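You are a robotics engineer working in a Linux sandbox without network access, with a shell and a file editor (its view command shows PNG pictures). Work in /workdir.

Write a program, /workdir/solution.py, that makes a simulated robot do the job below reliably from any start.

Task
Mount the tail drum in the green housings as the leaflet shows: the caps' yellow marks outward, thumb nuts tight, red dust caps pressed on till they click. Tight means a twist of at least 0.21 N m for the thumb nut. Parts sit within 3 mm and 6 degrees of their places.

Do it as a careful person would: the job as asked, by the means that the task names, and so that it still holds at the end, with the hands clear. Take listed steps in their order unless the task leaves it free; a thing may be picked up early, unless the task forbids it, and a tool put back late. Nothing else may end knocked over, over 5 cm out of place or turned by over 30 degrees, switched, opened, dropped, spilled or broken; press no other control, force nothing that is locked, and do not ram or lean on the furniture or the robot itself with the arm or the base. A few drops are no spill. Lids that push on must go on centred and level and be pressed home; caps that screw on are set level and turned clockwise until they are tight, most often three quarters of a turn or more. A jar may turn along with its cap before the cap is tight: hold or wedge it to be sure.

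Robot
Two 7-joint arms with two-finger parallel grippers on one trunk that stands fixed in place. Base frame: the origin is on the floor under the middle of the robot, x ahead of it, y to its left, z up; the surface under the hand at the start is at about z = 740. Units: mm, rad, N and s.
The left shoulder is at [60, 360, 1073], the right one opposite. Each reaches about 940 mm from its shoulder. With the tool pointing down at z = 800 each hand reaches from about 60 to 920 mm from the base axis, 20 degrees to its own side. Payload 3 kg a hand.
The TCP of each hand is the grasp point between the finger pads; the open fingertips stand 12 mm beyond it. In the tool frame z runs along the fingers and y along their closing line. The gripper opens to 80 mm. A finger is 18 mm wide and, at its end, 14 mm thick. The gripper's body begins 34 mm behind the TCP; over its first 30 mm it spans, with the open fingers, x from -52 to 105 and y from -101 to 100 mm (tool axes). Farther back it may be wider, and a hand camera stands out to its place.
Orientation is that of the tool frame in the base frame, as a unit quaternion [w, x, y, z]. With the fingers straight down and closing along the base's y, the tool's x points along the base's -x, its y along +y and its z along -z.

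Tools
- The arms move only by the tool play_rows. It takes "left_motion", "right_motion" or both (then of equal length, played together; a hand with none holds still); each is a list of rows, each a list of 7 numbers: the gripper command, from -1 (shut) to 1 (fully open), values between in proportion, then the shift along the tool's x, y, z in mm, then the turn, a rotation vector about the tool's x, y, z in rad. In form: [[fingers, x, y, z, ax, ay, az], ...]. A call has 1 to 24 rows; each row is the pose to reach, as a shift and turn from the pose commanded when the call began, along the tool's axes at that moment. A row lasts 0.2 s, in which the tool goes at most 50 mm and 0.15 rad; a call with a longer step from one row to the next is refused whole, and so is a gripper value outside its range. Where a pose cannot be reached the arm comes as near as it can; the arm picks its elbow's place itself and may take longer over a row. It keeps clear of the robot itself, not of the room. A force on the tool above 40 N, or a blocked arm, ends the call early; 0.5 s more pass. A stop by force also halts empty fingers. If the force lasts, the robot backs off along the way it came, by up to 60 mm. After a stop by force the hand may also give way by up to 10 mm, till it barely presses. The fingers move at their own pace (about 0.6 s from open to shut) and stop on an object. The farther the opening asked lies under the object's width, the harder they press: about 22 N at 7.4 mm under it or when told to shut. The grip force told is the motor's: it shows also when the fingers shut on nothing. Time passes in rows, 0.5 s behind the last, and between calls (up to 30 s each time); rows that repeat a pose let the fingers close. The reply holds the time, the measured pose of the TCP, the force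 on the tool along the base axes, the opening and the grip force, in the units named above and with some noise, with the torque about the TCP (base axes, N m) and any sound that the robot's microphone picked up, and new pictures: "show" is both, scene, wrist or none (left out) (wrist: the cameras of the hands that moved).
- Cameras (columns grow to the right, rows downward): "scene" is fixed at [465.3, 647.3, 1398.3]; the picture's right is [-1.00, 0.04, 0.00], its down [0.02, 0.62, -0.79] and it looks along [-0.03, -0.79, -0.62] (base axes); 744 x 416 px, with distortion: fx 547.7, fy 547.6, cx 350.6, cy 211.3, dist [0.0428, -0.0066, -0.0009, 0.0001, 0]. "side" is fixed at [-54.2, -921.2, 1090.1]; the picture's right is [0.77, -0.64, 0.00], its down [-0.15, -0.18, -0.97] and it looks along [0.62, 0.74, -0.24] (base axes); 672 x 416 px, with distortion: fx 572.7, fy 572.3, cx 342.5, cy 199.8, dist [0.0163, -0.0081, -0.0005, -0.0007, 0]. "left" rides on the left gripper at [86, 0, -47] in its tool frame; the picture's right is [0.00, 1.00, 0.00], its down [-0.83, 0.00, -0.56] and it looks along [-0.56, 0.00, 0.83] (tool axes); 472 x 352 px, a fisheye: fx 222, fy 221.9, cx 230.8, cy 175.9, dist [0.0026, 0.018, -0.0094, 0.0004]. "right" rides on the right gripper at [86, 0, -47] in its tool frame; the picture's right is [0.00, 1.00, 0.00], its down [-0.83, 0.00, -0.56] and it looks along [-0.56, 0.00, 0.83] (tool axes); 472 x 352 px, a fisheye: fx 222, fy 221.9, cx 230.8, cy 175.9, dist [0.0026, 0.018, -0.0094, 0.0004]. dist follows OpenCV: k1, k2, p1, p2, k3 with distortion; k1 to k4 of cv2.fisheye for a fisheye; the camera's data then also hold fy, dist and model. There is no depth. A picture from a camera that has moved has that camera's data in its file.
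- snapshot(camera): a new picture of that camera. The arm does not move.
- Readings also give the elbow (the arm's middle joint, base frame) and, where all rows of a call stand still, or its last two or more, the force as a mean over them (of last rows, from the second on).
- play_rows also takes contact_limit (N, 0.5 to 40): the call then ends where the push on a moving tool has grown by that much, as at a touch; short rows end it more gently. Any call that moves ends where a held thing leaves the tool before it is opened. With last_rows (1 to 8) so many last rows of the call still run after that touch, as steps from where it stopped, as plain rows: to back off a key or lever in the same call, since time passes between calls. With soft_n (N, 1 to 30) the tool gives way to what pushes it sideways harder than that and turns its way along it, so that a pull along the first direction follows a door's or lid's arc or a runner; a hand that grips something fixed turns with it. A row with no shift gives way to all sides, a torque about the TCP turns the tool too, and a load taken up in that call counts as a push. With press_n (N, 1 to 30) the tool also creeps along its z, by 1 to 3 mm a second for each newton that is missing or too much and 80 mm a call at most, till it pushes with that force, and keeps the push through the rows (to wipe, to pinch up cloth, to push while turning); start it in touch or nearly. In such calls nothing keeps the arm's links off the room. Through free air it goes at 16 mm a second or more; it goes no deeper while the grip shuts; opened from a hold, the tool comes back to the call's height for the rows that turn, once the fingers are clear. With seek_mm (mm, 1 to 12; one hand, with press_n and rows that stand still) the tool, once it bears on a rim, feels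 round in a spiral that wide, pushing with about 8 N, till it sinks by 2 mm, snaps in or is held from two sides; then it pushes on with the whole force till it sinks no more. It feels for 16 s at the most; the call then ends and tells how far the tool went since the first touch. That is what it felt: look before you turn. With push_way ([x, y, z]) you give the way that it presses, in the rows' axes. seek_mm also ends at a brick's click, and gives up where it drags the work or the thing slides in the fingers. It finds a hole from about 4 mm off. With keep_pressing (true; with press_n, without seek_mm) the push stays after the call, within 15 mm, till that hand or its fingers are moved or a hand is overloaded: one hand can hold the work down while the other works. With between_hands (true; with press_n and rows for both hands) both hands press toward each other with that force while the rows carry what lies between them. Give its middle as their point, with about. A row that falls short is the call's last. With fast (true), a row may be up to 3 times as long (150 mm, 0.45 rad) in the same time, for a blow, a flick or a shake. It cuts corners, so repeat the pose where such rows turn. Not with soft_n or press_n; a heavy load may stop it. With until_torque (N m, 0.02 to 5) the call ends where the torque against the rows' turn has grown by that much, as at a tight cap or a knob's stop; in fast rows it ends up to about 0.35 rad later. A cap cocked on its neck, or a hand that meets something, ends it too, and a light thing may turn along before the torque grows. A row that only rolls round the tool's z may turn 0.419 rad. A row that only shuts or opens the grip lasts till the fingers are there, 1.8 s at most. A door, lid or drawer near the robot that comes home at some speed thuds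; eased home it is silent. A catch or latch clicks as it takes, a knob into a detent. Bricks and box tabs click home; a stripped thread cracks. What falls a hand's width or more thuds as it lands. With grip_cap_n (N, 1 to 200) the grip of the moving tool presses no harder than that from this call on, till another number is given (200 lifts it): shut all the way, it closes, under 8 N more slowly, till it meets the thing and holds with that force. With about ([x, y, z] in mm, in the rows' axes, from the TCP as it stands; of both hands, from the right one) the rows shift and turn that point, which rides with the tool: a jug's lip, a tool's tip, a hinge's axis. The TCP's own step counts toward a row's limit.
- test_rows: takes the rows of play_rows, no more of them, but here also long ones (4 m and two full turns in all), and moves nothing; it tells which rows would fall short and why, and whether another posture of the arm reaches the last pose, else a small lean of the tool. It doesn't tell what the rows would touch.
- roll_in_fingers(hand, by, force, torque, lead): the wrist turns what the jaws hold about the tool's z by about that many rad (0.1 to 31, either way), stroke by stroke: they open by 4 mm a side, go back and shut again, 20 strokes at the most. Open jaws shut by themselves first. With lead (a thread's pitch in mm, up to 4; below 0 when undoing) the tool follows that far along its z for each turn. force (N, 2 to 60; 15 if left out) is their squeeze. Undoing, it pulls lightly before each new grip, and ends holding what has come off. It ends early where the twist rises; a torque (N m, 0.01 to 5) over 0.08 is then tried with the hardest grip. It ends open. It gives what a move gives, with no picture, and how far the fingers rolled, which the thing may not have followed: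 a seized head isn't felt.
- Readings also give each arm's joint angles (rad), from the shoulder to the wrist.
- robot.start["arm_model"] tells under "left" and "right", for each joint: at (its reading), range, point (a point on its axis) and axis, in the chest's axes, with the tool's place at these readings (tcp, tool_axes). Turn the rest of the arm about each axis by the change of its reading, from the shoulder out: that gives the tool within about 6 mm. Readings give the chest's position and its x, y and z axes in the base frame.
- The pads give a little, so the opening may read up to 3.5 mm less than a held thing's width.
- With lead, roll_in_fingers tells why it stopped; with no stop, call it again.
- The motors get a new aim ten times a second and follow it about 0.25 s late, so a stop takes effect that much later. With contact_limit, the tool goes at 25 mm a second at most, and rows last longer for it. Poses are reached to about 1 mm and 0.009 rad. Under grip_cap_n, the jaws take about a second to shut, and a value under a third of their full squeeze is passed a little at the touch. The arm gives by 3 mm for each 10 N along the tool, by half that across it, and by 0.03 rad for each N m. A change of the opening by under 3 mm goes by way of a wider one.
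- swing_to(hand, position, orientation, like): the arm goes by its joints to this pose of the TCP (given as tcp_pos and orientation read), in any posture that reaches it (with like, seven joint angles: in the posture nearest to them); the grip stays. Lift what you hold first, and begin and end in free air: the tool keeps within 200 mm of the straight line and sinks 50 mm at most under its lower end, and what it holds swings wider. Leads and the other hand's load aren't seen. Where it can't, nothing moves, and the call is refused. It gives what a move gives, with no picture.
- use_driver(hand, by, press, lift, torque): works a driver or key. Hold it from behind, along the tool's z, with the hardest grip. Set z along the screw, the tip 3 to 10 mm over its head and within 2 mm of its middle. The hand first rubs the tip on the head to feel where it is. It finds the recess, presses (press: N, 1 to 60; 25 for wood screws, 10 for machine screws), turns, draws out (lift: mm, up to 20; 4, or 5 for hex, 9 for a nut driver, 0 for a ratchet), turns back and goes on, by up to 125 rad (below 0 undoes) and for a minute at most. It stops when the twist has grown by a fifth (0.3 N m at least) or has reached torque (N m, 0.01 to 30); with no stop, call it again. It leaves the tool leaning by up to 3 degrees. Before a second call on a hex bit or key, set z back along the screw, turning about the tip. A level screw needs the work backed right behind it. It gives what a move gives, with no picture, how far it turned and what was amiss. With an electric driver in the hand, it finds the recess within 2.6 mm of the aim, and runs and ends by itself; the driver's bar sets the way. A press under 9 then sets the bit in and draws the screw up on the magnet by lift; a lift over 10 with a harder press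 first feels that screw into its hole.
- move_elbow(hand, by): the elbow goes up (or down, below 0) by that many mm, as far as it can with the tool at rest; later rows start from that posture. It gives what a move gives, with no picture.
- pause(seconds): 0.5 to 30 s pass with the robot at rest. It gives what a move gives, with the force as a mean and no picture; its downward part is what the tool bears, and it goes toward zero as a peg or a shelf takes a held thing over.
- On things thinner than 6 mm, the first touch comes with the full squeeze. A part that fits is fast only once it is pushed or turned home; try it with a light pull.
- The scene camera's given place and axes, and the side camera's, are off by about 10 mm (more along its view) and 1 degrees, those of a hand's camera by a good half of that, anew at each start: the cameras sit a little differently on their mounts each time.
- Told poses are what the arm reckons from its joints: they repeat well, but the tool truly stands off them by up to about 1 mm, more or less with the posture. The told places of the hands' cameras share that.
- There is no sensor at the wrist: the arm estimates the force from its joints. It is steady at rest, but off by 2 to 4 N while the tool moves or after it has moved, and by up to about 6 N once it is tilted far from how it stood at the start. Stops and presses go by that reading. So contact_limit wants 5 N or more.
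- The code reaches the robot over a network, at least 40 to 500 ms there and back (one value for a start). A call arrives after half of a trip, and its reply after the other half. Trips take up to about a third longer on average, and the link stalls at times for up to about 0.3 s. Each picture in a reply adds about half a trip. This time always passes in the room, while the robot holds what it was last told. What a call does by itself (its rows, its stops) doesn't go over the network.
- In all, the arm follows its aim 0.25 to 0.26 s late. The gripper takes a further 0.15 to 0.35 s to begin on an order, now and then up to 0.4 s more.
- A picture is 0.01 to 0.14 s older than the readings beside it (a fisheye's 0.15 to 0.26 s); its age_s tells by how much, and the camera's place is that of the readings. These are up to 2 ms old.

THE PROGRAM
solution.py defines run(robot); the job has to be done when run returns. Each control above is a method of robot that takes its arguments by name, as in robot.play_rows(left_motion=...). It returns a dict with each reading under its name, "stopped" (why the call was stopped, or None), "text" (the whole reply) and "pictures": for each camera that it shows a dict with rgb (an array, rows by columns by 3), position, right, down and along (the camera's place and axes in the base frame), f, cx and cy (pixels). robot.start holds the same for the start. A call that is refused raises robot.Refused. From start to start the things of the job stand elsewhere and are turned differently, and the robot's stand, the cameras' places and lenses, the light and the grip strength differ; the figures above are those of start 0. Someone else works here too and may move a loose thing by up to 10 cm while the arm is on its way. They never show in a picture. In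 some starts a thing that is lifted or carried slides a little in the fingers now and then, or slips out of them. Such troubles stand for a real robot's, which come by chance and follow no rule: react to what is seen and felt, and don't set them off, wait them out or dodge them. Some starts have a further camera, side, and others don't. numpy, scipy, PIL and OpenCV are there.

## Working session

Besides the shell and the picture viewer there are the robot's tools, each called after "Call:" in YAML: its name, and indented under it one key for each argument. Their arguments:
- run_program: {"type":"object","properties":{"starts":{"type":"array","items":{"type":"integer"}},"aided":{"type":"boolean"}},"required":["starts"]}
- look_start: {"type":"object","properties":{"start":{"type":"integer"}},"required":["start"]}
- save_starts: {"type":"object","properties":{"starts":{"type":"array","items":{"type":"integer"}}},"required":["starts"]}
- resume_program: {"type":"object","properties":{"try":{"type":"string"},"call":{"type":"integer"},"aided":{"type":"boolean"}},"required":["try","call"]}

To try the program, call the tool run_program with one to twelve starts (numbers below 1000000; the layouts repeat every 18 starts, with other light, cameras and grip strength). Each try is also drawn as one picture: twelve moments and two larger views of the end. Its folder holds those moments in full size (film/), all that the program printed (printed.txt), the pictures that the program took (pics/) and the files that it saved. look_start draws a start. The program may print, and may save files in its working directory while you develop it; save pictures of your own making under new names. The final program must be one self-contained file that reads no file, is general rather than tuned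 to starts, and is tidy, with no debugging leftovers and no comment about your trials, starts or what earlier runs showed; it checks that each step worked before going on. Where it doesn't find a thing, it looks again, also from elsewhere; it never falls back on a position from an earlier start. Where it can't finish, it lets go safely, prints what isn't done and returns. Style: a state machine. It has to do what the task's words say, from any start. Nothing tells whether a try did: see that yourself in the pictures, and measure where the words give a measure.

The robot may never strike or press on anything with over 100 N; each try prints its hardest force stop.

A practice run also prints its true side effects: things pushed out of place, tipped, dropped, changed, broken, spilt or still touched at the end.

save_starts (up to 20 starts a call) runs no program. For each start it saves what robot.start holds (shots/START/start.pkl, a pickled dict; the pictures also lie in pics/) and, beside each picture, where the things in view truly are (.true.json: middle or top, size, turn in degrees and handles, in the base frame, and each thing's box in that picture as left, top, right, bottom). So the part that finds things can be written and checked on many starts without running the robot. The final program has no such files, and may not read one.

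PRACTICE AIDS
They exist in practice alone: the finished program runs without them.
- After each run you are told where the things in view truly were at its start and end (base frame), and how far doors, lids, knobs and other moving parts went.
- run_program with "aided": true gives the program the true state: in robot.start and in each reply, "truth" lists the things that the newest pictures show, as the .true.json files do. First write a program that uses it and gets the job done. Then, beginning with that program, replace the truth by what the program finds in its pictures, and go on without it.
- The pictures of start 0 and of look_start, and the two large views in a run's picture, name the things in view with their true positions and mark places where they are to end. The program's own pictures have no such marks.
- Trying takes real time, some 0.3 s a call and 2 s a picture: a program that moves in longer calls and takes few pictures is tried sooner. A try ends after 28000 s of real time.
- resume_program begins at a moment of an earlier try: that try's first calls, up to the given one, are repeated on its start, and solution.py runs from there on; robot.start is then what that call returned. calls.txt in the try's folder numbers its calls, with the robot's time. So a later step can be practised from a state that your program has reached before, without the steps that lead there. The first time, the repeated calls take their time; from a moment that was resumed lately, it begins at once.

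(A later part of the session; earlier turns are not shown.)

```bash
cd /workdir && cat src/h_hands.py
```

```text
# ---------------------------------------------------------------- taking things and putting them down

GOOD_SIGHT = 0.3            # the merit of a part that is surely seen
AWKWARD = 4.5
OFFERING_POSTURE = [0.2, 0.25, 0.2, 2.25, 1.75, 1.15, -2.5]
# How a part is taken from the other hand: the tool's roll, its axis that lies along the part's, the depth, the width.
PASSING = {"disc": (30, EY, 26, 8), "nut": (100, EZ, 9, 28)}


class Hands:
    """Both arms at the bench: they look round, take parts and carry them over to each other."""

    def __init__(self, robot):
        self.link = Link(robot)
        self.arms, self.bench = self.link.arms, None

    def other(self, arm):
        return self.arms[arm is self.arms[0]]

    def look_from(self, poses):
        """Takes both arms to these poses, or as near as they reach, and gives their views."""
        return self.link.play({arm: arm.route(arm.nearest(pose), CRUISE - 40) for arm, pose in zip(self.arms, poses)}, True)

    def locate_base(self):
        views = []
        for x, y in ((480, 230), (620, 330), (380, 160)):
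            views += self.look_from([Pose([x, arm.sign * y, BENCH + 280], down(0, 10 * DEG)) for arm in self.arms])
            base = find_base(views)
            if base:
                return base.pose
        raise Trouble("the base with the green housings is not in sight")

    def calibrate(self, base):
        """Finds how each camera sits on its hand, from looks at the wood on either side of the base."""
        stops = ((50, 18, 50, -45), (50, 0, -50, 45), (-20, 15, -35, -60), (-20, 0, 35, 60),
                 (-95, 18, -65, 0), (-95, 0, 65, 0), (-165, 15, 0, 65), (-165, 0, 0, -65))
        pending = list(self.arms)
        for ahead, aside in ((-110, 240), (-20, 270)):
            centres = [np.array([*(base.p[:2] + [ahead, arm.sign * aside]), BENCH + 135]) for arm in self.arms]
            views = [self.look_from([Pose(centre + [dx, arm.sign * dy, 0], down(arm.sign * yaw * DEG, pitch * DEG))
                                     for arm, centre in zip(self.arms, centres)]) for yaw, pitch, dx, dy in stops]
            for arm, own, centre in zip(self.arms, zip(*views), centres):
                error = mount_error(own, centre) if arm in pending else None
                if error:
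                    arm.camera_error = error
                    pending.remove(arm)
            if not pending:
                return
        raise Trouble("the hand cameras could not be calibrated")

    def look_round(self, arms, wanted, round_number=0):
        """Looks over the bench from above, each round from other places, and finds the base and these parts."""
        views, shift = [], (0, 45, -45)[round_number % 3]
        for arm in arms:
            arm.unwind()
        for ahead, sideways in ((-130, 115), (60, 115), (60, -115), (-130, -115)):
            poses = {arm: Pose([*(self.bench.base.p[:2] + [ahead + shift, 235 * arm.sign + sideways]), BENCH + 260],
                               down(0, 15 * DEG)) for arm in arms}
            if len(arms) == 1:
                self.make_way(arms[0], poses[arms[0]].p)
            views += self.link.play({arm: arm.route(arm.nearest(pose)) for arm, pose in poses.items()}, True)
        base = find_base(views)
        if base and base.support > 0.3:
            self.bench.base = base.pose
        self.bench.leaflet = self.link.leaflet = find_leaflet(views, self.bench.base) or self.bench.leaflet
        self.bench.take_stock(views, wanted)

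    def make_way(self, arm, spot):
        """Takes the other arm out of the way of work at this spot."""
        other = self.other(arm)
        if other.bears_drum:
            wanted = other.sign * (spot[1] - other.pose.p[1]) + 240
            if wanted > 10:
                other.move(other.pose.shifted(other.sign * wanted * EY), step=30)
        else:
            aside = other.home.shifted(other.sign * max(0, other.sign * (spot[1] - other.home.p[1]) + 350) * EY)
            if norm(other.pose.p - aside.p) > 20:
                other.travel(aside)

    def stand_clear(self):
        """Lifts the hands and takes them to their own sides, first the one that is at work."""
        for arm in sorted(self.arms, key=lambda arm: arm.sign * arm.pose.p[1]):
            if not arm.held and arm.grip == -1 and arm.width > 3:
                arm.let_go()
            arm.rise()
            if not arm.bears_drum and arm.sign * arm.pose.p[1] < 200:
                arm.travel(arm.home)

    def sight(self, arm, part, view):
        """Renews the part's pose from a close view; it takes more looks if the part has been moved or is in doubt."""
        seen = max((appraise(part.kind, part.pose, [view], off) for off in (3, 5)), key=lambda seen: seen.merit)
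        if seen.merit < GOOD_SIGHT or part.in_doubt:
            spot = part.pose.p * [1, 1, 0] + (BENCH + (190 if seen.merit < GOOD_SIGHT else 115)) * EZ
            yaw = heading(spot - arm.shoulder)
            views = [arm.travel(arm.nearest(Pose(spot + 45 * side * level(yaw + np.pi / 2), down(yaw, 10 * DEG))),
                                CRUISE - 55, look=True) for side in (-1, 1)]
            seen = self.bench.find_again(part, views + [view] * (seen.merit >= GOOD_SIGHT))
        if seen is None:
            self.bench.loose.remove(part)
            raise Trouble(f"a {part.kind} is not where it was")
        part.pose, part.merit, part.in_doubt = seen.pose, seen.merit, False

    def pick(self, grasp):
        """Takes the part and lifts it; False if it has to be tried in another way."""
        arm, part, expected = grasp.arm, grasp.part, grasp.part.pose
        self.make_way(arm, grasp.tool.p)
        arm.set_opening(grasp.opening)
        path = arm.plan(grasp.tool @ Pose(-HOVER * EZ), onward=[grasp.tool])
        if path is None:
            self.bench.failed.append((arm, grasp.tool))
            return False
        first = arm.play(path, look=True)
        self.bench.remember([first])
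        self.sight(arm, part, first)
        change = part.pose @ expected.inv
        if arm.look() is not first or not part.pose.near(expected, 8, 12):
            return False
        if self.bench.hemmed_in(grasp):
            self.draw_out(arm, part)
            return False
        tool = change @ grasp.tool
        arm.move(tool @ Pose(-(HOVER - 5) * EZ))
        second = arm.feel(tool, look=True)
        spread = [1.5, 1.5, 0.6, 0.5, 0.5, 0.01 if part.round else 2]
        lying = fit(part.shape, part.pose, [first, second], spread).pose
        in_place = fit(part.shape, lying, [second], spread, reaches=(2, 1.5)).support > 0.25
        if in_place and norm(arm.pose.p - tool.p) < 3.5:
            arm.fingers(0)
            if abs(arm.width - grasp.width + 1) < 3:
                self.bench.loose.remove(part)
                arm.take_up(Part(part.kind, between_pads(second.tool.inv @ lying)), grasp.to_mount)
                arm.move(arm.pose.shifted(30 * EZ), step=10)
                return True
            arm.fingers(grasp.opening)
        self.bench.failed.append((arm, tool))
        arm.move(tool @ Pose(-HOVER * EZ), step=20)
        return False

    def draw_out(self, arm, part):
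        """Sets the shut fingertips on top of a part and draws it a little toward open bench."""
        way = self.bench.way_out(part)
        top = np.array([*part.pose.p[:2], part.pose(part.shape.cloud)[:, 2].max() + 12]) + 3 * way
        tool = min((Pose(top, down(heading(way) + yaw)) for yaw in np.arange(4) * np.pi / 2),
                   key=lambda tool: self.bench.awkwardness(arm, tool, 0.0, [part]) - 2 * abs(tool.R[:, 1] @ way))
        arm.set_opening(0)
        arm.travel(tool.shifted(25 * EZ))
        arm.feel(tool.shifted(-4 * EZ), slack=6)
        arm.play([arm.pose] * 4 + between(arm.pose, arm.pose.shifted(24 * way), 1.5), press_n=6)
        arm.move(arm.pose.shifted(HOVER * EZ), step=15)
        part.pose, part.in_doubt = part.pose.shifted(20 * way), True

    def best_grasp(self, kind, parts, takers, gone=()):
        """A grasp to mount one of these parts, or else one to move it if it lies badly for the takers."""
        grasps = self.bench.grasps(parts, takers, gone=gone)[:1]
        if not grasps or grasps[0].cost > AWKWARD:
            free = [arm for arm in self.arms if not arm.held]
            grasps += self.bench.grasps(parts, free, to_mount=False)[:1]
        if not grasps:
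            raise Trouble(f"no {kind} is seen within reach")
        return min(grasps, key=lambda grasp: grasp.cost - 2 * grasp.to_mount)

    def bring_near(self, part, taker, gone):
        """Moves a part to a free place if the taker cannot take it well where it lies once some things are gone."""
        for _ in range(6):
            grasp = self.best_grasp(part.kind, [part], [taker], gone)
            if grasp.to_mount:
                return
            if self.pick(grasp):
                self.put_down(grasp.arm, taker)
                return
        raise Trouble(f"a {part.kind} could not be moved")

    def fetch(self, kind, takers, suits=lambda part: True):
        """Has one of these arms take a part of this kind as it has to be mounted, and gives that arm."""
        for _ in range(12):
            for arm in self.arms:
                if arm.held and wrong_side_up(arm.held):
                    self.hand_over(arm)
            for arm in self.arms:
                if arm.holds(kind) and arm in takers and arm.ready_to_mount:
                    return arm
                if arm.held and not arm.bears_drum:
                    self.put_down(arm, takers[0])
            self.pick(self.best_grasp(kind, list(filter(suits, self.bench.lying(kind))), takers))
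        raise Trouble(f"no {kind} could be taken")

    def hand_over(self, giver):
        """Passes a flat disc or an upturned nut in the air to the other hand, which takes it from its proper side."""
        taker, kind = self.other(giver), giver.held.kind
        roll, lead, depth, width = PASSING[kind]
        self.make_way(giver, self.meeting_point())
        offer = Pose(self.meeting_point() + 30 * EZ, down(-giver.sign * np.pi / 2, -78 * DEG))
        giver.travel(Pose(offer.p + 120 * giver.sign * EY, down(-giver.sign * np.pi / 2)), step=30)
        giver.swing(offer, OFFERING_POSTURE)
        view = giver.travel(offer, look=True, step=30)
        part = view.tool @ giver.check_hold(view)
        R = down(0, 0, giver.sign * roll * DEG)
        R = turn_between(R @ lead, part.axis * np.sign(part.axis @ R @ lead)) @ R
        tool = Pose(part.p - depth * R[:, 2], R)
        taker.set_opening(width + 2 * PLAY)
        taker.travel(tool @ Pose(-1.5 * HOVER * EZ))
        taker.move(tool @ Pose(-35 * EZ), step=20)
        taker.feel(tool)
        taker.fingers(0)
        if abs(taker.width - width + 1) < 3:
            taker.take_up(Part(kind, between_pads(taker.pose.inv @ part)), kind == "disc")
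            giver.let_go()
        else:
            taker.fingers(width + 2 * PLAY)
        taker.move(taker.pose @ Pose(-1.5 * HOVER * EZ), step=15)
        giver.travel(giver.home, offer.p[2] - 10)
        if giver.held:
            raise Trouble(f"the {kind} did not pass from hand to hand")

    def meeting_point(self):
        return np.array([max(510, self.bench.base.p[0] - 110), 0, BENCH + 245])

    def put_down(self, arm, taker):
        """Sets what the arm holds on bare bench, where and as the taker can take it well."""
        kind, bench = arm.held.kind, self.bench

        def cost(tool):
            part = Part(kind, tool @ arm.held.pose)
            later = [0] if part.round or kind in STANDING else [grasp.cost for grasp in bench.grasps([part], [taker])]
            return bench.awkwardness(arm, tool, min(80.0, round(arm.width + 12))) + min(later + [10])

        spots = bench.free_spots(SHAFT_END if kind == "drum" else max(SIZES[kind]), [arm, taker])
        for tolerated in (1, 2, 3, 4, 6, 10, 20):
            spot, spots = spots[0], spots[np.linalg.norm(spots - spots[0], axis=1) > 50]
            tool = min((resting_tool(arm.held, spot, yaw) for yaw in np.arange(0, 360, 30) * DEG), key=cost)
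            if cost(tool) > 1 + tolerated:
                continue
            self.make_way(arm, tool.p)
            view = arm.travel(tool.shifted(HOVER * EZ), look=True, step=30)
            held = arm.check_hold(view)
            below = view.project(spot + SIZES[kind][0] * FAN)
            if sample(view.clear - view.bare_wood, below).mean() < 0.3 + 0.1 * tolerated:
                lowest = (tool @ held)(arm.held.shape.cloud)[:, 2].min()
                tool = tool.shifted((BENCH - lowest - 0.3) * EZ)
                arm.move(tool.shifted(12 * EZ), step=20)
                arm.feel(tool)
                bench.loose.append(Part(kind, arm.pose @ held, in_doubt=kind in (*STANDING, "drum", "disc")))
                arm.let_go()
                arm.move(arm.pose @ Pose(-HOVER * EZ), step=15)
                return
        raise Trouble(f"there is no room to set the {kind} down")


def wrong_side_up(held):
    return held.upright if held.kind == "disc" else held.kind == "nut" and held.tilt < 30


def resting_tool(held, spot, yaw):
    """The tool's pose, turned by this yaw, in which what it holds rests level on the spot.

    A nut or dust cap that was taken lying, or the drum if it stood, gets as near to its proper rest as the hand can
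    lean, and tips the rest of the way when let go.
    """
    axis = DOWN @ held.pose.axis
    if held.kind == "drum" and held.upright:
        R = down(yaw, LEAN_OVER)
    elif held.kind in STANDING and abs(axis[1]) < 0.5 and not wrong_side_up(held):
        R = down(yaw, np.clip(np.arctan2(-axis[0], axis[2]), LEAN_BACK, LEAN_OVER))
    else:
        flat = np.sign(axis[2]) * EZ if held.upright else unit(axis * [1, 1, 0])
        R = turn(yaw * EZ) @ turn_between(axis, flat) @ DOWN
    below = (Pose(R=R) @ held.pose)(held.shape.cloud)[:, 2].min()
    return Pose(spot - R @ held.pose.p * [1, 1, 0] - below * EZ, R)


def between_pads(pose):
    """A part's pose in the tool's axes once the pads have centred and squared it."""
    square = max(pose.R.T, key=lambda axis: abs(axis[1]))
    if abs(pose.axis[1]) < 0.5 and abs(square[1]) < 0.98:
        spin = turn_between(pose.axis, unit(pose.axis * [1, 0, 1]))
    else:
        spin = turn_between(square, np.sign(square[1]) * EY)
    return Pose(pose.p * [1, 0, 1], spin @ pose.R)
```

```bash
cd /workdir && cat src/i_drum.py
```

```text
# ---------------------------------------------------------------- building the drum in the air

NEAR, FAR = -1, 1           # the ends of the shaft, as seen from the robot
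SHAFT_END, DRUM_END, FINGER_SIDE = SIZES["shaft"][1], SIZES["drum"][1], 9.0
RING_ORDER = [(kind, end) for kind in RINGS for end in (NEAR, FAR)]
STICK_OUT = -8.0            # the shaft's middle while its near tip has to show beyond each ring
FLUSH = 0.8                 # the shaft's middle when its near tip is flush with the bearing
BEARINGS_APART = 146.0      # between their middles, so that they pass the housings' lips
STATION_POSTURE = [-0.2, 0.4, 0.6, 2.2, 1.75, 1.2, -1.05]
CHAMFERS = {"shaft": 2.0, "bearing": 0.8}
AIM_OFFSETS = ((0, 0), (-1.2, 0), (1.2, 0), (0, 1.2), (0, -1.2), (-2.4, 0), (2.4, 0))   # level and upright, try by try


def likeness(a, b):
    """1 for two equal pictures, 0 for two that have nothing in common."""
    return 1 - np.mean((a - b) ** 2) / (a.var() + b.var() + (a.mean() - b.mean()) ** 2 + 20)


class Stack:
    """The drum, held level in one hand, while the other hand feeds parts onto its axis from the opposite side.

    The shaft slides freely in the drum, so a ring that misses it pushes it along without any force being felt.
    The holder's camera therefore watches the near end, and a ring is let go only if that end has stayed.
    """

    def __init__(self, hands):
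        self.hands, (self.holder, self.feeder) = hands, hands.arms
        self.shaft = None               # where the shaft's middle is along the axis
        self.rings = {}                 # the same for each ring, by its kind and end
        self.mismatch = np.zeros(3)     # from where the holder reckons the drum to where the feeder does
        self.end_on, self.misses = False, 0

    def station(self):
        """The holder's pose between the arms; for a ring that is held flat it turns the far end toward the feeder."""
        sign = self.holder.sign
        R = down(-sign * 100 * DEG) if self.end_on else down(0, 0, -sign * np.pi / 2)
        return Pose(self.hands.meeting_point(), R)

    def settle(self):
        """Takes the bare drum to the station in a posture from which the holder can later go on without a swing."""
        place = self.station()
        self.holder.travel(Pose(place.p + 120 * self.holder.sign * EY, DOWN), step=30)
        self.holder.swing(place, STATION_POSTURE)

    def present(self):
        """Brings the drum to the station and gives its pose."""
        holder, place = self.holder, self.station()
        if not holder.pose.near(place, 5, 3):
            holder.travel(place, place.p[2] - 10, look=True, step=30)
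        return self.drum_pose(holder.look())

    def drum_pose(self, view):
        """The drum's pose in the holder's view, with its axis toward the far end."""
        def forward(held):
            return view.tool @ Pose.along(held.p, held.axis * np.sign(-held.axis[0]))
        return forward(self.holder.check_hold(view, self.pieces(forward(self.holder.held.pose), "drum")))

    def pieces(self, drum, but=None):
        """The shapes and poses of the drum and of all that is on it."""
        offsets = [("drum", 0.0), ("shaft", self.shaft)] + [(kind, at) for (kind, _), at in self.rings.items()]
        return [(SHAPES[kind], drum @ Pose(at * EZ)) for kind, at in offsets if at is not None and kind != but]

    def strip(self, radius, places):
        """The holder's picture of a cylinder round the axis, a row for each of these places along it."""
        view = self.holder.look()
        drum = self.drum_pose(view)
        arc = np.array([radius * level(heading(drum.inv(view.pose.p)) + angle) for angle in np.linspace(-55, 55, 25) * DEG])
        return sample(view.opponent, view.project(drum(arc + places[:, None, None] * EZ)))

    def near_end_shift(self):
        """How far the chamfer of the outermost piece at the near end is off its place, or None if it is not seen."""
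        kind = "bearing" if ("bearing", NEAR) in self.rings else "shaft"
        radius, half = SIZES[kind]
        shifts = np.arange(4.5, -5, -0.25)
        strip = self.strip(radius, self.rings.get(("bearing", NEAR), self.shaft) - half + CHAMFERS[kind] + shifts)
        change = np.linalg.norm(np.roll(strip, -1, 0) - np.roll(strip, 1, 0), axis=-1).mean(1) / (strip[..., 0].mean(1) + 40)
        edges = shifts[(change == ndimage.maximum_filter1d(change, 5)) & (change > 0.05) & (np.abs(shifts) < 3.1)]
        return edges[0] if len(edges) else None

    def near_tip(self, margin=0.0):
        """The brightness round the shaft's near tip; beyond a bearing it takes in the room that the tip would enter."""
        beyond = 3.5 if ("bearing", NEAR) in self.rings else -0.5
        places = self.shaft - SHAFT_END + np.arange(3.5 + margin, -beyond - margin - 0.1, -0.25)
        return self.strip(SIZES["shaft"][0], places)[..., 0]

    def tip_stayed(self, earlier):
        now = self.near_tip(1.5)
        return max(likeness(before, now[k:k + len(before)]) for before in earlier for k in range(len(now) - len(before) + 1)) > 0.7

    def feeding_pose(self, held, drum, at):
        """The feeder's pose that has the held part on the axis, this far from the drum's middle."""
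        entry = -np.sign(at) * drum.axis
        R = down(heading(drum.axis), 0, self.holder.sign * np.pi / 2)
        lead = R @ held.axis
        lead *= np.sign(held.axis[2] if abs(held.axis[2]) > 0.7 else lead @ entry)
        R = turn_between(lead, entry) @ R
        return Pose(drum(at * EZ) - R @ held.p, R)

    def meet(self, held, end):
        """Brings first the feeder and then the drum to the station; gives the drum's pose for the feeder."""
        self.end_on = abs(held.axis[2]) > 0.7
        place = self.station()
        gate = self.feeding_pose(held, Pose.along(place.p, -place.R[:, 0]), 60 * end) @ Pose(-170 * EZ)
        if not self.feeder.pose.near(gate, 220, 20):
            self.feeder.travel(gate, gate.p[2] - 10)
        return self.present().shifted(self.mismatch)

    def come_in(self, ready, drum, end):
        """Takes the feeder from beside the drum to a pose just beyond an end, the last of the way along the axis."""
        outside = ready.shifted(8 * end * drum.axis)
        corner = outside @ Pose(-55 * EZ)
        self.feeder.play(between(self.feeder.pose, corner, 30) + between(corner, outside, 15) + [outside] * 2)
        self.feeder.move(ready, step=4, look=True)

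    def withdraw(self, drum, end, length=10):
        """Takes the feeder off along the axis and then back."""
        clear = self.feeder.pose.shifted(end * length * drum.axis)
        self.feeder.play(between(self.feeder.pose, clear, 8) + between(clear, clear @ Pose(-80 * EZ), 30))

    def aim(self, drum, end, mouth):
        """Lines the held part up with the axis as the feeder's own camera sees it; gives the axis and the hold."""
        feeder, half = self.feeder, SIZES[self.feeder.held.kind][1]
        R = self.feeding_pose(feeder.held.pose, drum, end).R
        beside = drum(mouth * EZ) - 55 * R[:, 2]
        views = [feeder.move(Pose(beside + rise * EZ, R), step=30, look=True) for rise in (38, -38)]
        holds = [feeder.check_hold(view) for view in views]
        held = Pose((holds[0].p + holds[1].p) / 2 if norm(holds[0].p - holds[1].p) < 1 else holds[1].p, holds[1].R)
        holder = [(hand_shape(self.holder.width), self.holder.pose)]
        seen = Fit(drum, 0.0, 0)
        for _ in range(2):
            seen = fit(SHAPES["drum"], seen.pose, views, [2.5, 2.5, 2.5, 0.2, 0.2, 0.01], drum.R,
                       self.pieces(seen.pose, "drum") + holder)
        if seen.support < 0.3:
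            raise Trouble("the drum is not seen in the other hand")
        self.mismatch, axis = self.mismatch + seen.pose.p - drum.p, seen.pose
        if self.shaft is not None:
            along = Pose(self.shaft * EZ)
            axis = fit(SHAPES["shaft"], axis @ along, views, [0.7, 0.7, 0.7, 0.1, 0.1, 0.01], axis.R,
                       self.pieces(axis, "shaft") + holder, reaches=(3, 2, 1.5, 1.5)).pose @ along.inv
        axis = axis @ Pose([*AIM_OFFSETS[self.misses % len(AIM_OFFSETS)], 0])
        self.come_in(self.feeding_pose(held, axis, mouth + end * (half + 4)), axis, end)
        return axis, held

    def feed(self, held, axis, at, force=10.0):
        """Moves the held part along the axis to this place, or until it bears; gives where it got to."""
        self.feeder.feel(self.feeding_pose(held, axis, at), force, slack=4)
        return axis.inv((self.feeder.pose @ held).p)[2]

    def note_miss(self):
        self.misses += 1
        if self.misses % len(AIM_OFFSETS) == 0:
            raise Trouble(f"the {self.feeder.held.kind} does not find its way in")

    def insert_shaft(self):
        """Tries to feed the shaft into the drum as far as the fingers allow, and lets it go there."""
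        axis, held = self.aim(self.meet(self.feeder.held.pose, NEAR), NEAR, -DRUM_END)
        reached = self.feed(held, axis, -(DRUM_END + FINGER_SIDE + 5))
        if reached < -SHAFT_END:
            self.withdraw(axis, NEAR, max(reached + DRUM_END + SHAFT_END, 0) + 8)
            self.note_miss()
            return
        self.shaft, self.misses = reached, 0
        self.feeder.let_go()
        self.withdraw(axis, NEAR)

    def set_shaft(self):
        """Pushes the shaft to its place for the next ring, and looks that it is there."""
        flush = ("bearing", NEAR) in self.rings
        wanted = FLUSH if flush else STICK_OUT
        for doubt in (-20, 20, -20, 20, 0):
            if abs(self.shaft - wanted) > 2:
                self.push_shaft(wanted)
            shift = self.near_end_shift()
            if shift is None:
                self.shaft += doubt
            elif flush:
                self.rings["bearing", NEAR] += shift
                return
            else:
                self.shaft += shift
                if abs(self.shaft - wanted) <= 2:
                    return
        raise Trouble("the shaft's end is not seen where it should be")

    def push_shaft(self, wanted):
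        """Pushes the shaft along with the edge of a fingertip; a bearing at its near end comes to lie flush."""
        if self.feeder.held and self.feeder.held.upright:
            self.hands.put_down(self.feeder, self.feeder)
        end = np.sign(self.shaft - wanted)
        edge = Pose.along([end * FINGER_SIDE, self.feeder.width / 2 + 9, 11], end * EX + 0.14 * EZ)
        drum = self.meet(edge, end)
        self.come_in(self.feeding_pose(edge, drum, self.shaft + end * (SHAFT_END + 6)), drum, end)
        self.feed(edge, drum, wanted + end * (SHAFT_END - 1.5 * (wanted == FLUSH)), 10)
        self.withdraw(drum, end)
        self.shaft = wanted
        if ("bearing", NEAR) in self.rings:
            self.rings["bearing", NEAR] = wanted - SHAFT_END + SIZES["bearing"][1]

    def thread(self, end):
        """Tries to thread the ring that the feeder holds onto this end, and lets it go if it has passed."""
        kind, tip = self.feeder.held.kind, self.shaft + end * SHAFT_END
        half = SIZES[kind][1]
        if kind == "spacer":
            at = end * (DRUM_END + half + 0.5)
        else:
            at = tip + half + 5 if end == NEAR else self.rings["bearing", NEAR] + BEARINGS_APART
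        drum = self.meet(self.feeder.held.pose, end)
        earlier = [self.near_tip()]
        axis, held = self.aim(drum, end, tip)
        earlier.append(self.near_tip())
        reached = self.feed(held, axis, at)
        depth = end * (tip - reached) + half
        if depth < half + 1 or not self.tip_stayed(earlier):
            self.withdraw(axis, end, depth + 6)
            self.shaft -= end * max(depth, 3)
            self.note_miss()
            return
        self.misses = 0
        self.feeder.let_go()
        self.withdraw(axis, end)
        self.rings[kind, end] = reached
```

```bash
cd /workdir && cat src/j_mount.py
```

```text
# ---------------------------------------------------------------- work on the base

ALONG_AXIS = Pose.along((0, 0, 0), EY).R
SEAT_Y = {"drum": 0.0, "shaft": 0.0, "spacer": 51.0, "bearing": 71.0, "disc": GROOVE_Y}
QUARTERS = np.arange(4) * np.pi / 2
NUT_PITCH, NUT_OPENING = 1.25, 2 * (SIZES["nut"][0] + PLAY)
STROKE = [0.38, 0.72, *np.linspace(0.8, 0.9, 10)]   # it runs out gently, since a swing back would undo the nut
SPINNING_GRIP, DEEP_GRIP = 13.0, 7.5    # the TCP's heights over a nut that is being turned
THREAD_START = 7.7                      # a nut's height over its seat when it first meets the thread
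TIGHT = 0.21                            # N m
# The look at a part that has been let go: the tool's yaws and height, the part's play along and about the base's axes.
CHECKS = {
    "drum": (QUARTERS[1::2], 70, [0.5, 3, 2, 1, 0.01, 1]),
    "disc": (QUARTERS[::2], 70, [1, 1, 3, 2, 0.01, 2]),
    "cap": (QUARTERS[::2], 90, [1, 1, 2, 2, 2, 2]),
    "dust cap": (QUARTERS, 40, [1, 1, 3, 2, 2, 0.01]),
}


@dataclass(frozen=True)
class Seat:
    """A part's place on the base; side is 1 for the left housing, stud is 1 for the far stud."""
    kind: str
    side: int = 0
    stud: int = 0

    def __str__(self):
        return " ".join(filter(None, [("", "left", "right")[self.side], ("", "far", "near")[self.stud], self.kind]))

    @property
    def pose(self):
        """In the base's axes."""
        if self.kind == "cap":
            return Pose([0, self.side * HOUSING_Y, 0], turn((self.side < 0) * np.pi * EZ))
        if self.kind == "nut":
            return Pose([self.stud * STUD_X, self.side * HOUSING_Y, FLANGE + SIZES["nut"][1]])
        if self.kind == "dust cap":
            return Pose([0, self.side * HOUSING_Y, NIPPLE_TOP - 2.3])
        return Pose([0, self.side * SEAT_Y[self.kind], 0], ALONG_AXIS)


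class Site:
    """One arm's work at one place on the base, guided by the base as that arm's camera sees it."""

    def __init__(self, hands, arm, place, yaws):
        self.bench, self.arm, self.place = hands.bench, arm, place
        self.views, self.held = [], arm.held and arm.held.pose
        self.bench.level_base()
        tools = [Pose(self.target.p + 30 * EZ, self.bench.base.R @ down(yaw)) for yaw in yaws]
        self.R = min(tools, key=arm.strain).R
        hands.make_way(arm, self.target.p)

    @property
    def target(self):
        return self.bench.base @ self.place

    def tool(self, height):
        """The tool's pose that has the held part, or else the TCP, this far over the place."""
        target = self.target.shifted(height * EZ)
        if not self.arm.held:
            return Pose(target.p, self.R)
        if self.arm.held.kind == "cap":
            return target @ self.held.inv
        axis = self.R @ self.held.axis
        R = turn_between(axis * np.sign(axis @ target.axis), target.axis) @ self.R
        return Pose(target.p - R @ self.held.p, R)

    def look_at(self, height, carried=lambda view: []):
        """Goes to this height over the place, and renews the base's pose and the held part's."""
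        arm, bench, goal = self.arm, self.bench, self.tool(height)
        near = arm.pose.near(goal.shifted((arm.pose.p - goal.p)[2] * EZ), 20, 12)
        view = arm.move(goal, step=20, look=True) if near else arm.travel(goal, look=True, step=35)
        if arm.held:
            self.held = arm.check_hold(view, carried(view))
        view.screens += carried(view)
        self.views = self.views[-1:] + [view]
        for views, reaches in ((self.views, (5, 4, 3, 2, 1.5, 1.5)), ([view], (14, 11, 8, 6, 4, 3, 2, 1.5))):
            seen = fit(BASE, bench.base, views, [reaches[0] / 2] * 2 + [1.5, 0.3, 0.3, reaches[0] / 8],
                       screens=bench.on_seats(), reaches=reaches)
            if seen.support > 0.38:
                bench.base, self.views = seen.pose, views
                return
        raise Trouble("the base is not seen where it was")

    def line_up(self, height):
        """Settles exactly over the place at this height."""
        for _ in range(3):
            goal = self.tool(height)
            if norm((self.arm.pose.p - goal.p)[:2]) < 0.3:
                break
            self.arm.move(goal, step=10)

    def height(self):
        """How far the held part is over its place."""
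        return ((self.arm.pose @ self.held).p - self.target.p)[2]

    def lower(self, enough, force=10.0, deepest=-3.0):
        """Lowers the held part until it bears, and feels round for the way in if that is too high."""
        arm = self.arm
        arm.feel(self.tool(deepest), force, slack=enough - deepest)
        if self.height() > enough:
            arm.play([arm.pose] * 2, press_n=force, seek_mm=3)
        if self.height() > enough:
            stuck = self.height()
            self.leave()
            raise Trouble(f"the {arm.held.kind} stopped {stuck:.0f} mm over its seat")

    def leave(self):
        self.arm.move(self.arm.pose.shifted(60 * EZ), step=15)

    def release(self, seat, play=PLAY):
        self.bench.unchecked = self.arm, seat
        self.arm.let_go(play)
        self.leave()

    def find(self, seat, spread, shift=(0, 0, 0)):
        """How far a part is off its seat in the latest view, along the base's axes; None if it is not there."""
        base = self.bench.base
        seen = fit(SHAPES[seat.kind], base @ seat.pose.shifted(shift), self.views[-1:], spread, base.R,
                   self.bench.on_seats(but=seat) + [(BASE, base)])
        return base.inv(seen.pose.p) - seat.pose.p if seen.support > (0.28 if seat.kind == "drum" else 0.4) else None

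    def shows_seated(self, seat, height, spread):
        """Looks, from up to three heights, whether a part sits on its seat."""
        for extra in (0, 25, -12):
            self.look_at(height + extra)
            off = self.find(seat, spread)
            if off is not None and norm(off) < (6 if seat.kind == "drum" else 3):
                return True
        return False


def check_seat(hands, arm, seat):
    """Notes a part as mounted if it is seen on its seat, a cap with its yellow marks outward."""
    yaws, height, spread = CHECKS[seat.kind]
    site = Site(hands, arm, seat.pose, yaws)
    seated = site.shows_seated(seat, height, spread)
    hands.bench.unchecked = None
    if not seated:
        raise Trouble(f"the {seat} is not seen on its seat")
    if seat.kind == "cap" and marks_outward(site.target, site.views[-1:]).R[:, 1] @ site.target.R[:, 1] < 0:
        raise Trouble(f"the marks of the {seat} face inward")
    hands.bench.mounted.add(seat)


def seat_drum(hands, stack):
    """Lowers the drum with its bearings into the housings."""
    arm = stack.holder
    stack.feeder.travel(stack.feeder.home, arm.pose.p[2] - 10)
    between_lips = (stack.rings["bearing", NEAR] + stack.rings["bearing", FAR]) / 2
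    site = Site(hands, arm, Seat("drum").pose.shifted(arm.sign * between_lips * EY), [-arm.sign * np.pi / 2])
    arm.travel(site.tool(150), arm.pose.p[2], step=30)
    for height in (80, 28):
        site.look_at(height, lambda view: stack.pieces(stack.drum_pose(view), "drum"))
    site.line_up(25)
    site.lower(2.5)
    hands.bench.mounted |= {Seat("shaft")} | {Seat(kind, side) for kind in RINGS for side in (-1, 1)}
    site.release(Seat("drum"))


def push_bearing(hands, arm, side):
    """Pushes a bearing, and the shaft's end with it, in against the housing's lip to clear the groove."""
    seat = Seat("bearing", side)
    site = Site(hands, arm, Pose([0, side * (SHAFT_END + FINGER_SIDE), 7.5]), [-side * np.pi / 2, side * np.pi / 2][:1 + (arm.sign != side)])
    arm.set_opening(0)
    site.look_at(55)
    for force, within in ((12, 1.0), (14, 1.8), (18, 2.5)):
        outward = side * hands.bench.base.R[:, 1]
        beside = 14 * outward
        arm.move(site.tool(30).shifted(beside), step=15)
        arm.feel(site.tool(0).shifted(beside))
        arm.feel(site.tool(0).shifted(-2 * outward), force, slack=5)
        arm.move(arm.pose.shifted(5 * outward))
        site.look_at(55)
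        off = site.find(seat, [0.3, 3, 0.3, 0.3, 0.3, 0.3], shift=side * EY)
        if off is not None and side * off[1] < within:
            return
    raise Trouble(f"the {seat} does not go in against its lip")


def mount_disc(hands, arm, seat):
    """Sets the disc into its groove until the fingers meet the bearing, and lets it settle."""
    site = Site(hands, arm, seat.pose, [0, np.pi])
    for height in (85, 48):
        site.look_at(height)
    site.line_up(46)
    site.lower(10, TOUCH, deepest=2)
    site.release(seat, 2.5)


def mount_cap(hands, arm, seat):
    """Lowers the cap over both studs, its yellow marks outward."""
    site = Site(hands, arm, seat.pose, [0, np.pi])
    for height in (85, STUD_TOP + 7):
        site.look_at(height)
    site.line_up(STUD_TOP + 4)
    site.lower(2.5)
    site.release(seat, 3)


def start_nut(hands, arm, seat):
    """Sets the nut on its stud, down to where the thread begins."""
    site = Site(hands, arm, seat.pose, QUARTERS)
    for height in (65, 23):
        site.look_at(height)
    site.line_up(19)
    site.lower(THREAD_START + 3, 8)
    hands.bench.mounted.add(seat)
    arm.let_go()


def tighten_nut(hands, arm, seat):
    """Spins a nut down its stud until it is seen on its seat and the wrist feels the twist; gives that twist.

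    The fingers begin across their former grip, which squares a nut that has tipped between them.
    """
    bench = hands.bench
    across = heading(bench.base.R.T @ arm.pose.R[:, 1])
    site = Site(hands, arm, seat.pose, [across, across + np.pi])
    arm.set_opening(42)
    site.look_at(THREAD_START + SPINNING_GRIP + 12)

    def nut_offset(expected):
        site.views = [arm.look()]
        found = [site.find(seat, [1, 1, 2.5, 2, 2, 0.01], shift=height * EZ) for height in (THREAD_START, 3.5, 0)]
        return np.median([off for off in found if off is not None] or [expected * EZ], 0)

    def reach_round(off):
        centre = bench.base(seat.pose.p + off * [1, 1, 0]) + (SPINNING_GRIP + np.clip(off[2], 0, 4)) * EZ
        arm.feel(Pose(centre, down(heading(-arm.pose.R[:, 0]))))

    off = nut_offset(THREAD_START)
    reach_round(off)
    arm.fingers(0)
    if arm.width < SIZES["nut"][0] + 6:
        bench.mounted.remove(seat)
        arm.fingers(42)
        raise Trouble(f"the {seat} is not on its stud")
    for twist in [TIGHT + 0.01] * 5 + [TIGHT] * 2 + [0.85 * TIGHT, 0.7 * TIGHT]:
        by = min(31, 2 * np.pi * max(off[2], 0) / NUT_PITCH + 4)
        reply = hands.link.call("roll_in_fingers", hand=arm.side, by=float(by), force=60, torque=twist, lead=NUT_PITCH)
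        arm.set_opening(NUT_OPENING)
        off = nut_offset(max(off[2] - 3.3, 0))
        if "torque asked" in (reply["stopped"] or "") and off[2] < 2:
            site.leave()
            return twist
        reach_round(off)
    site.leave()
    raise Trouble(f"the {seat} does not come tight")


def cinch_nut(hands, arm, seat):
    """Turns a tight nut on as far as the pads can, for a margin.

    They bear the most in a quick turn with the nut deep between them, where the cap leaves room only for short strokes.
    A stroke that is stopped by force merely ends early.
    """
    site = Site(hands, arm, seat.pose, [0, np.pi])
    arm.set_opening(NUT_OPENING)
    site.look_at(35)
    start = site.tool(DEEP_GRIP) @ Pose(R=turn(-STROKE[-1] / 2 * EZ))
    for _ in range(8):
        arm.move(Pose(arm.pose.p, start.R))
        arm.feel(start)
        arm.fingers(0)
        if abs(arm.width - 2 * SIZES["nut"][0]) > 3:
            arm.fingers(NUT_OPENING)
            raise Trouble(f"the fingers do not close round the {seat}")
        with suppress(Trouble):
            arm.play([arm.pose @ Pose(R=turn(angle * EZ)) for angle in STROKE])
        arm.fingers(NUT_OPENING)
    site.leave()


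def mount_dust_cap(hands, arm, seat):
    """Presses the dust cap onto the nipple until it snaps."""
    site = Site(hands, arm, seat.pose, QUARTERS)
    for height in (60, 20):
        site.look_at(height)
    site.line_up(15)
    hands.link.sounds = ""
    site.lower(4, 12)
    if not hands.link.snapped:
        arm.feel(site.tool(-8), 20, slack=10)
    if not hands.link.snapped and site.height() > 1:
        site.leave()
        raise Trouble(f"the {seat} did not click")
    site.release(seat)
```

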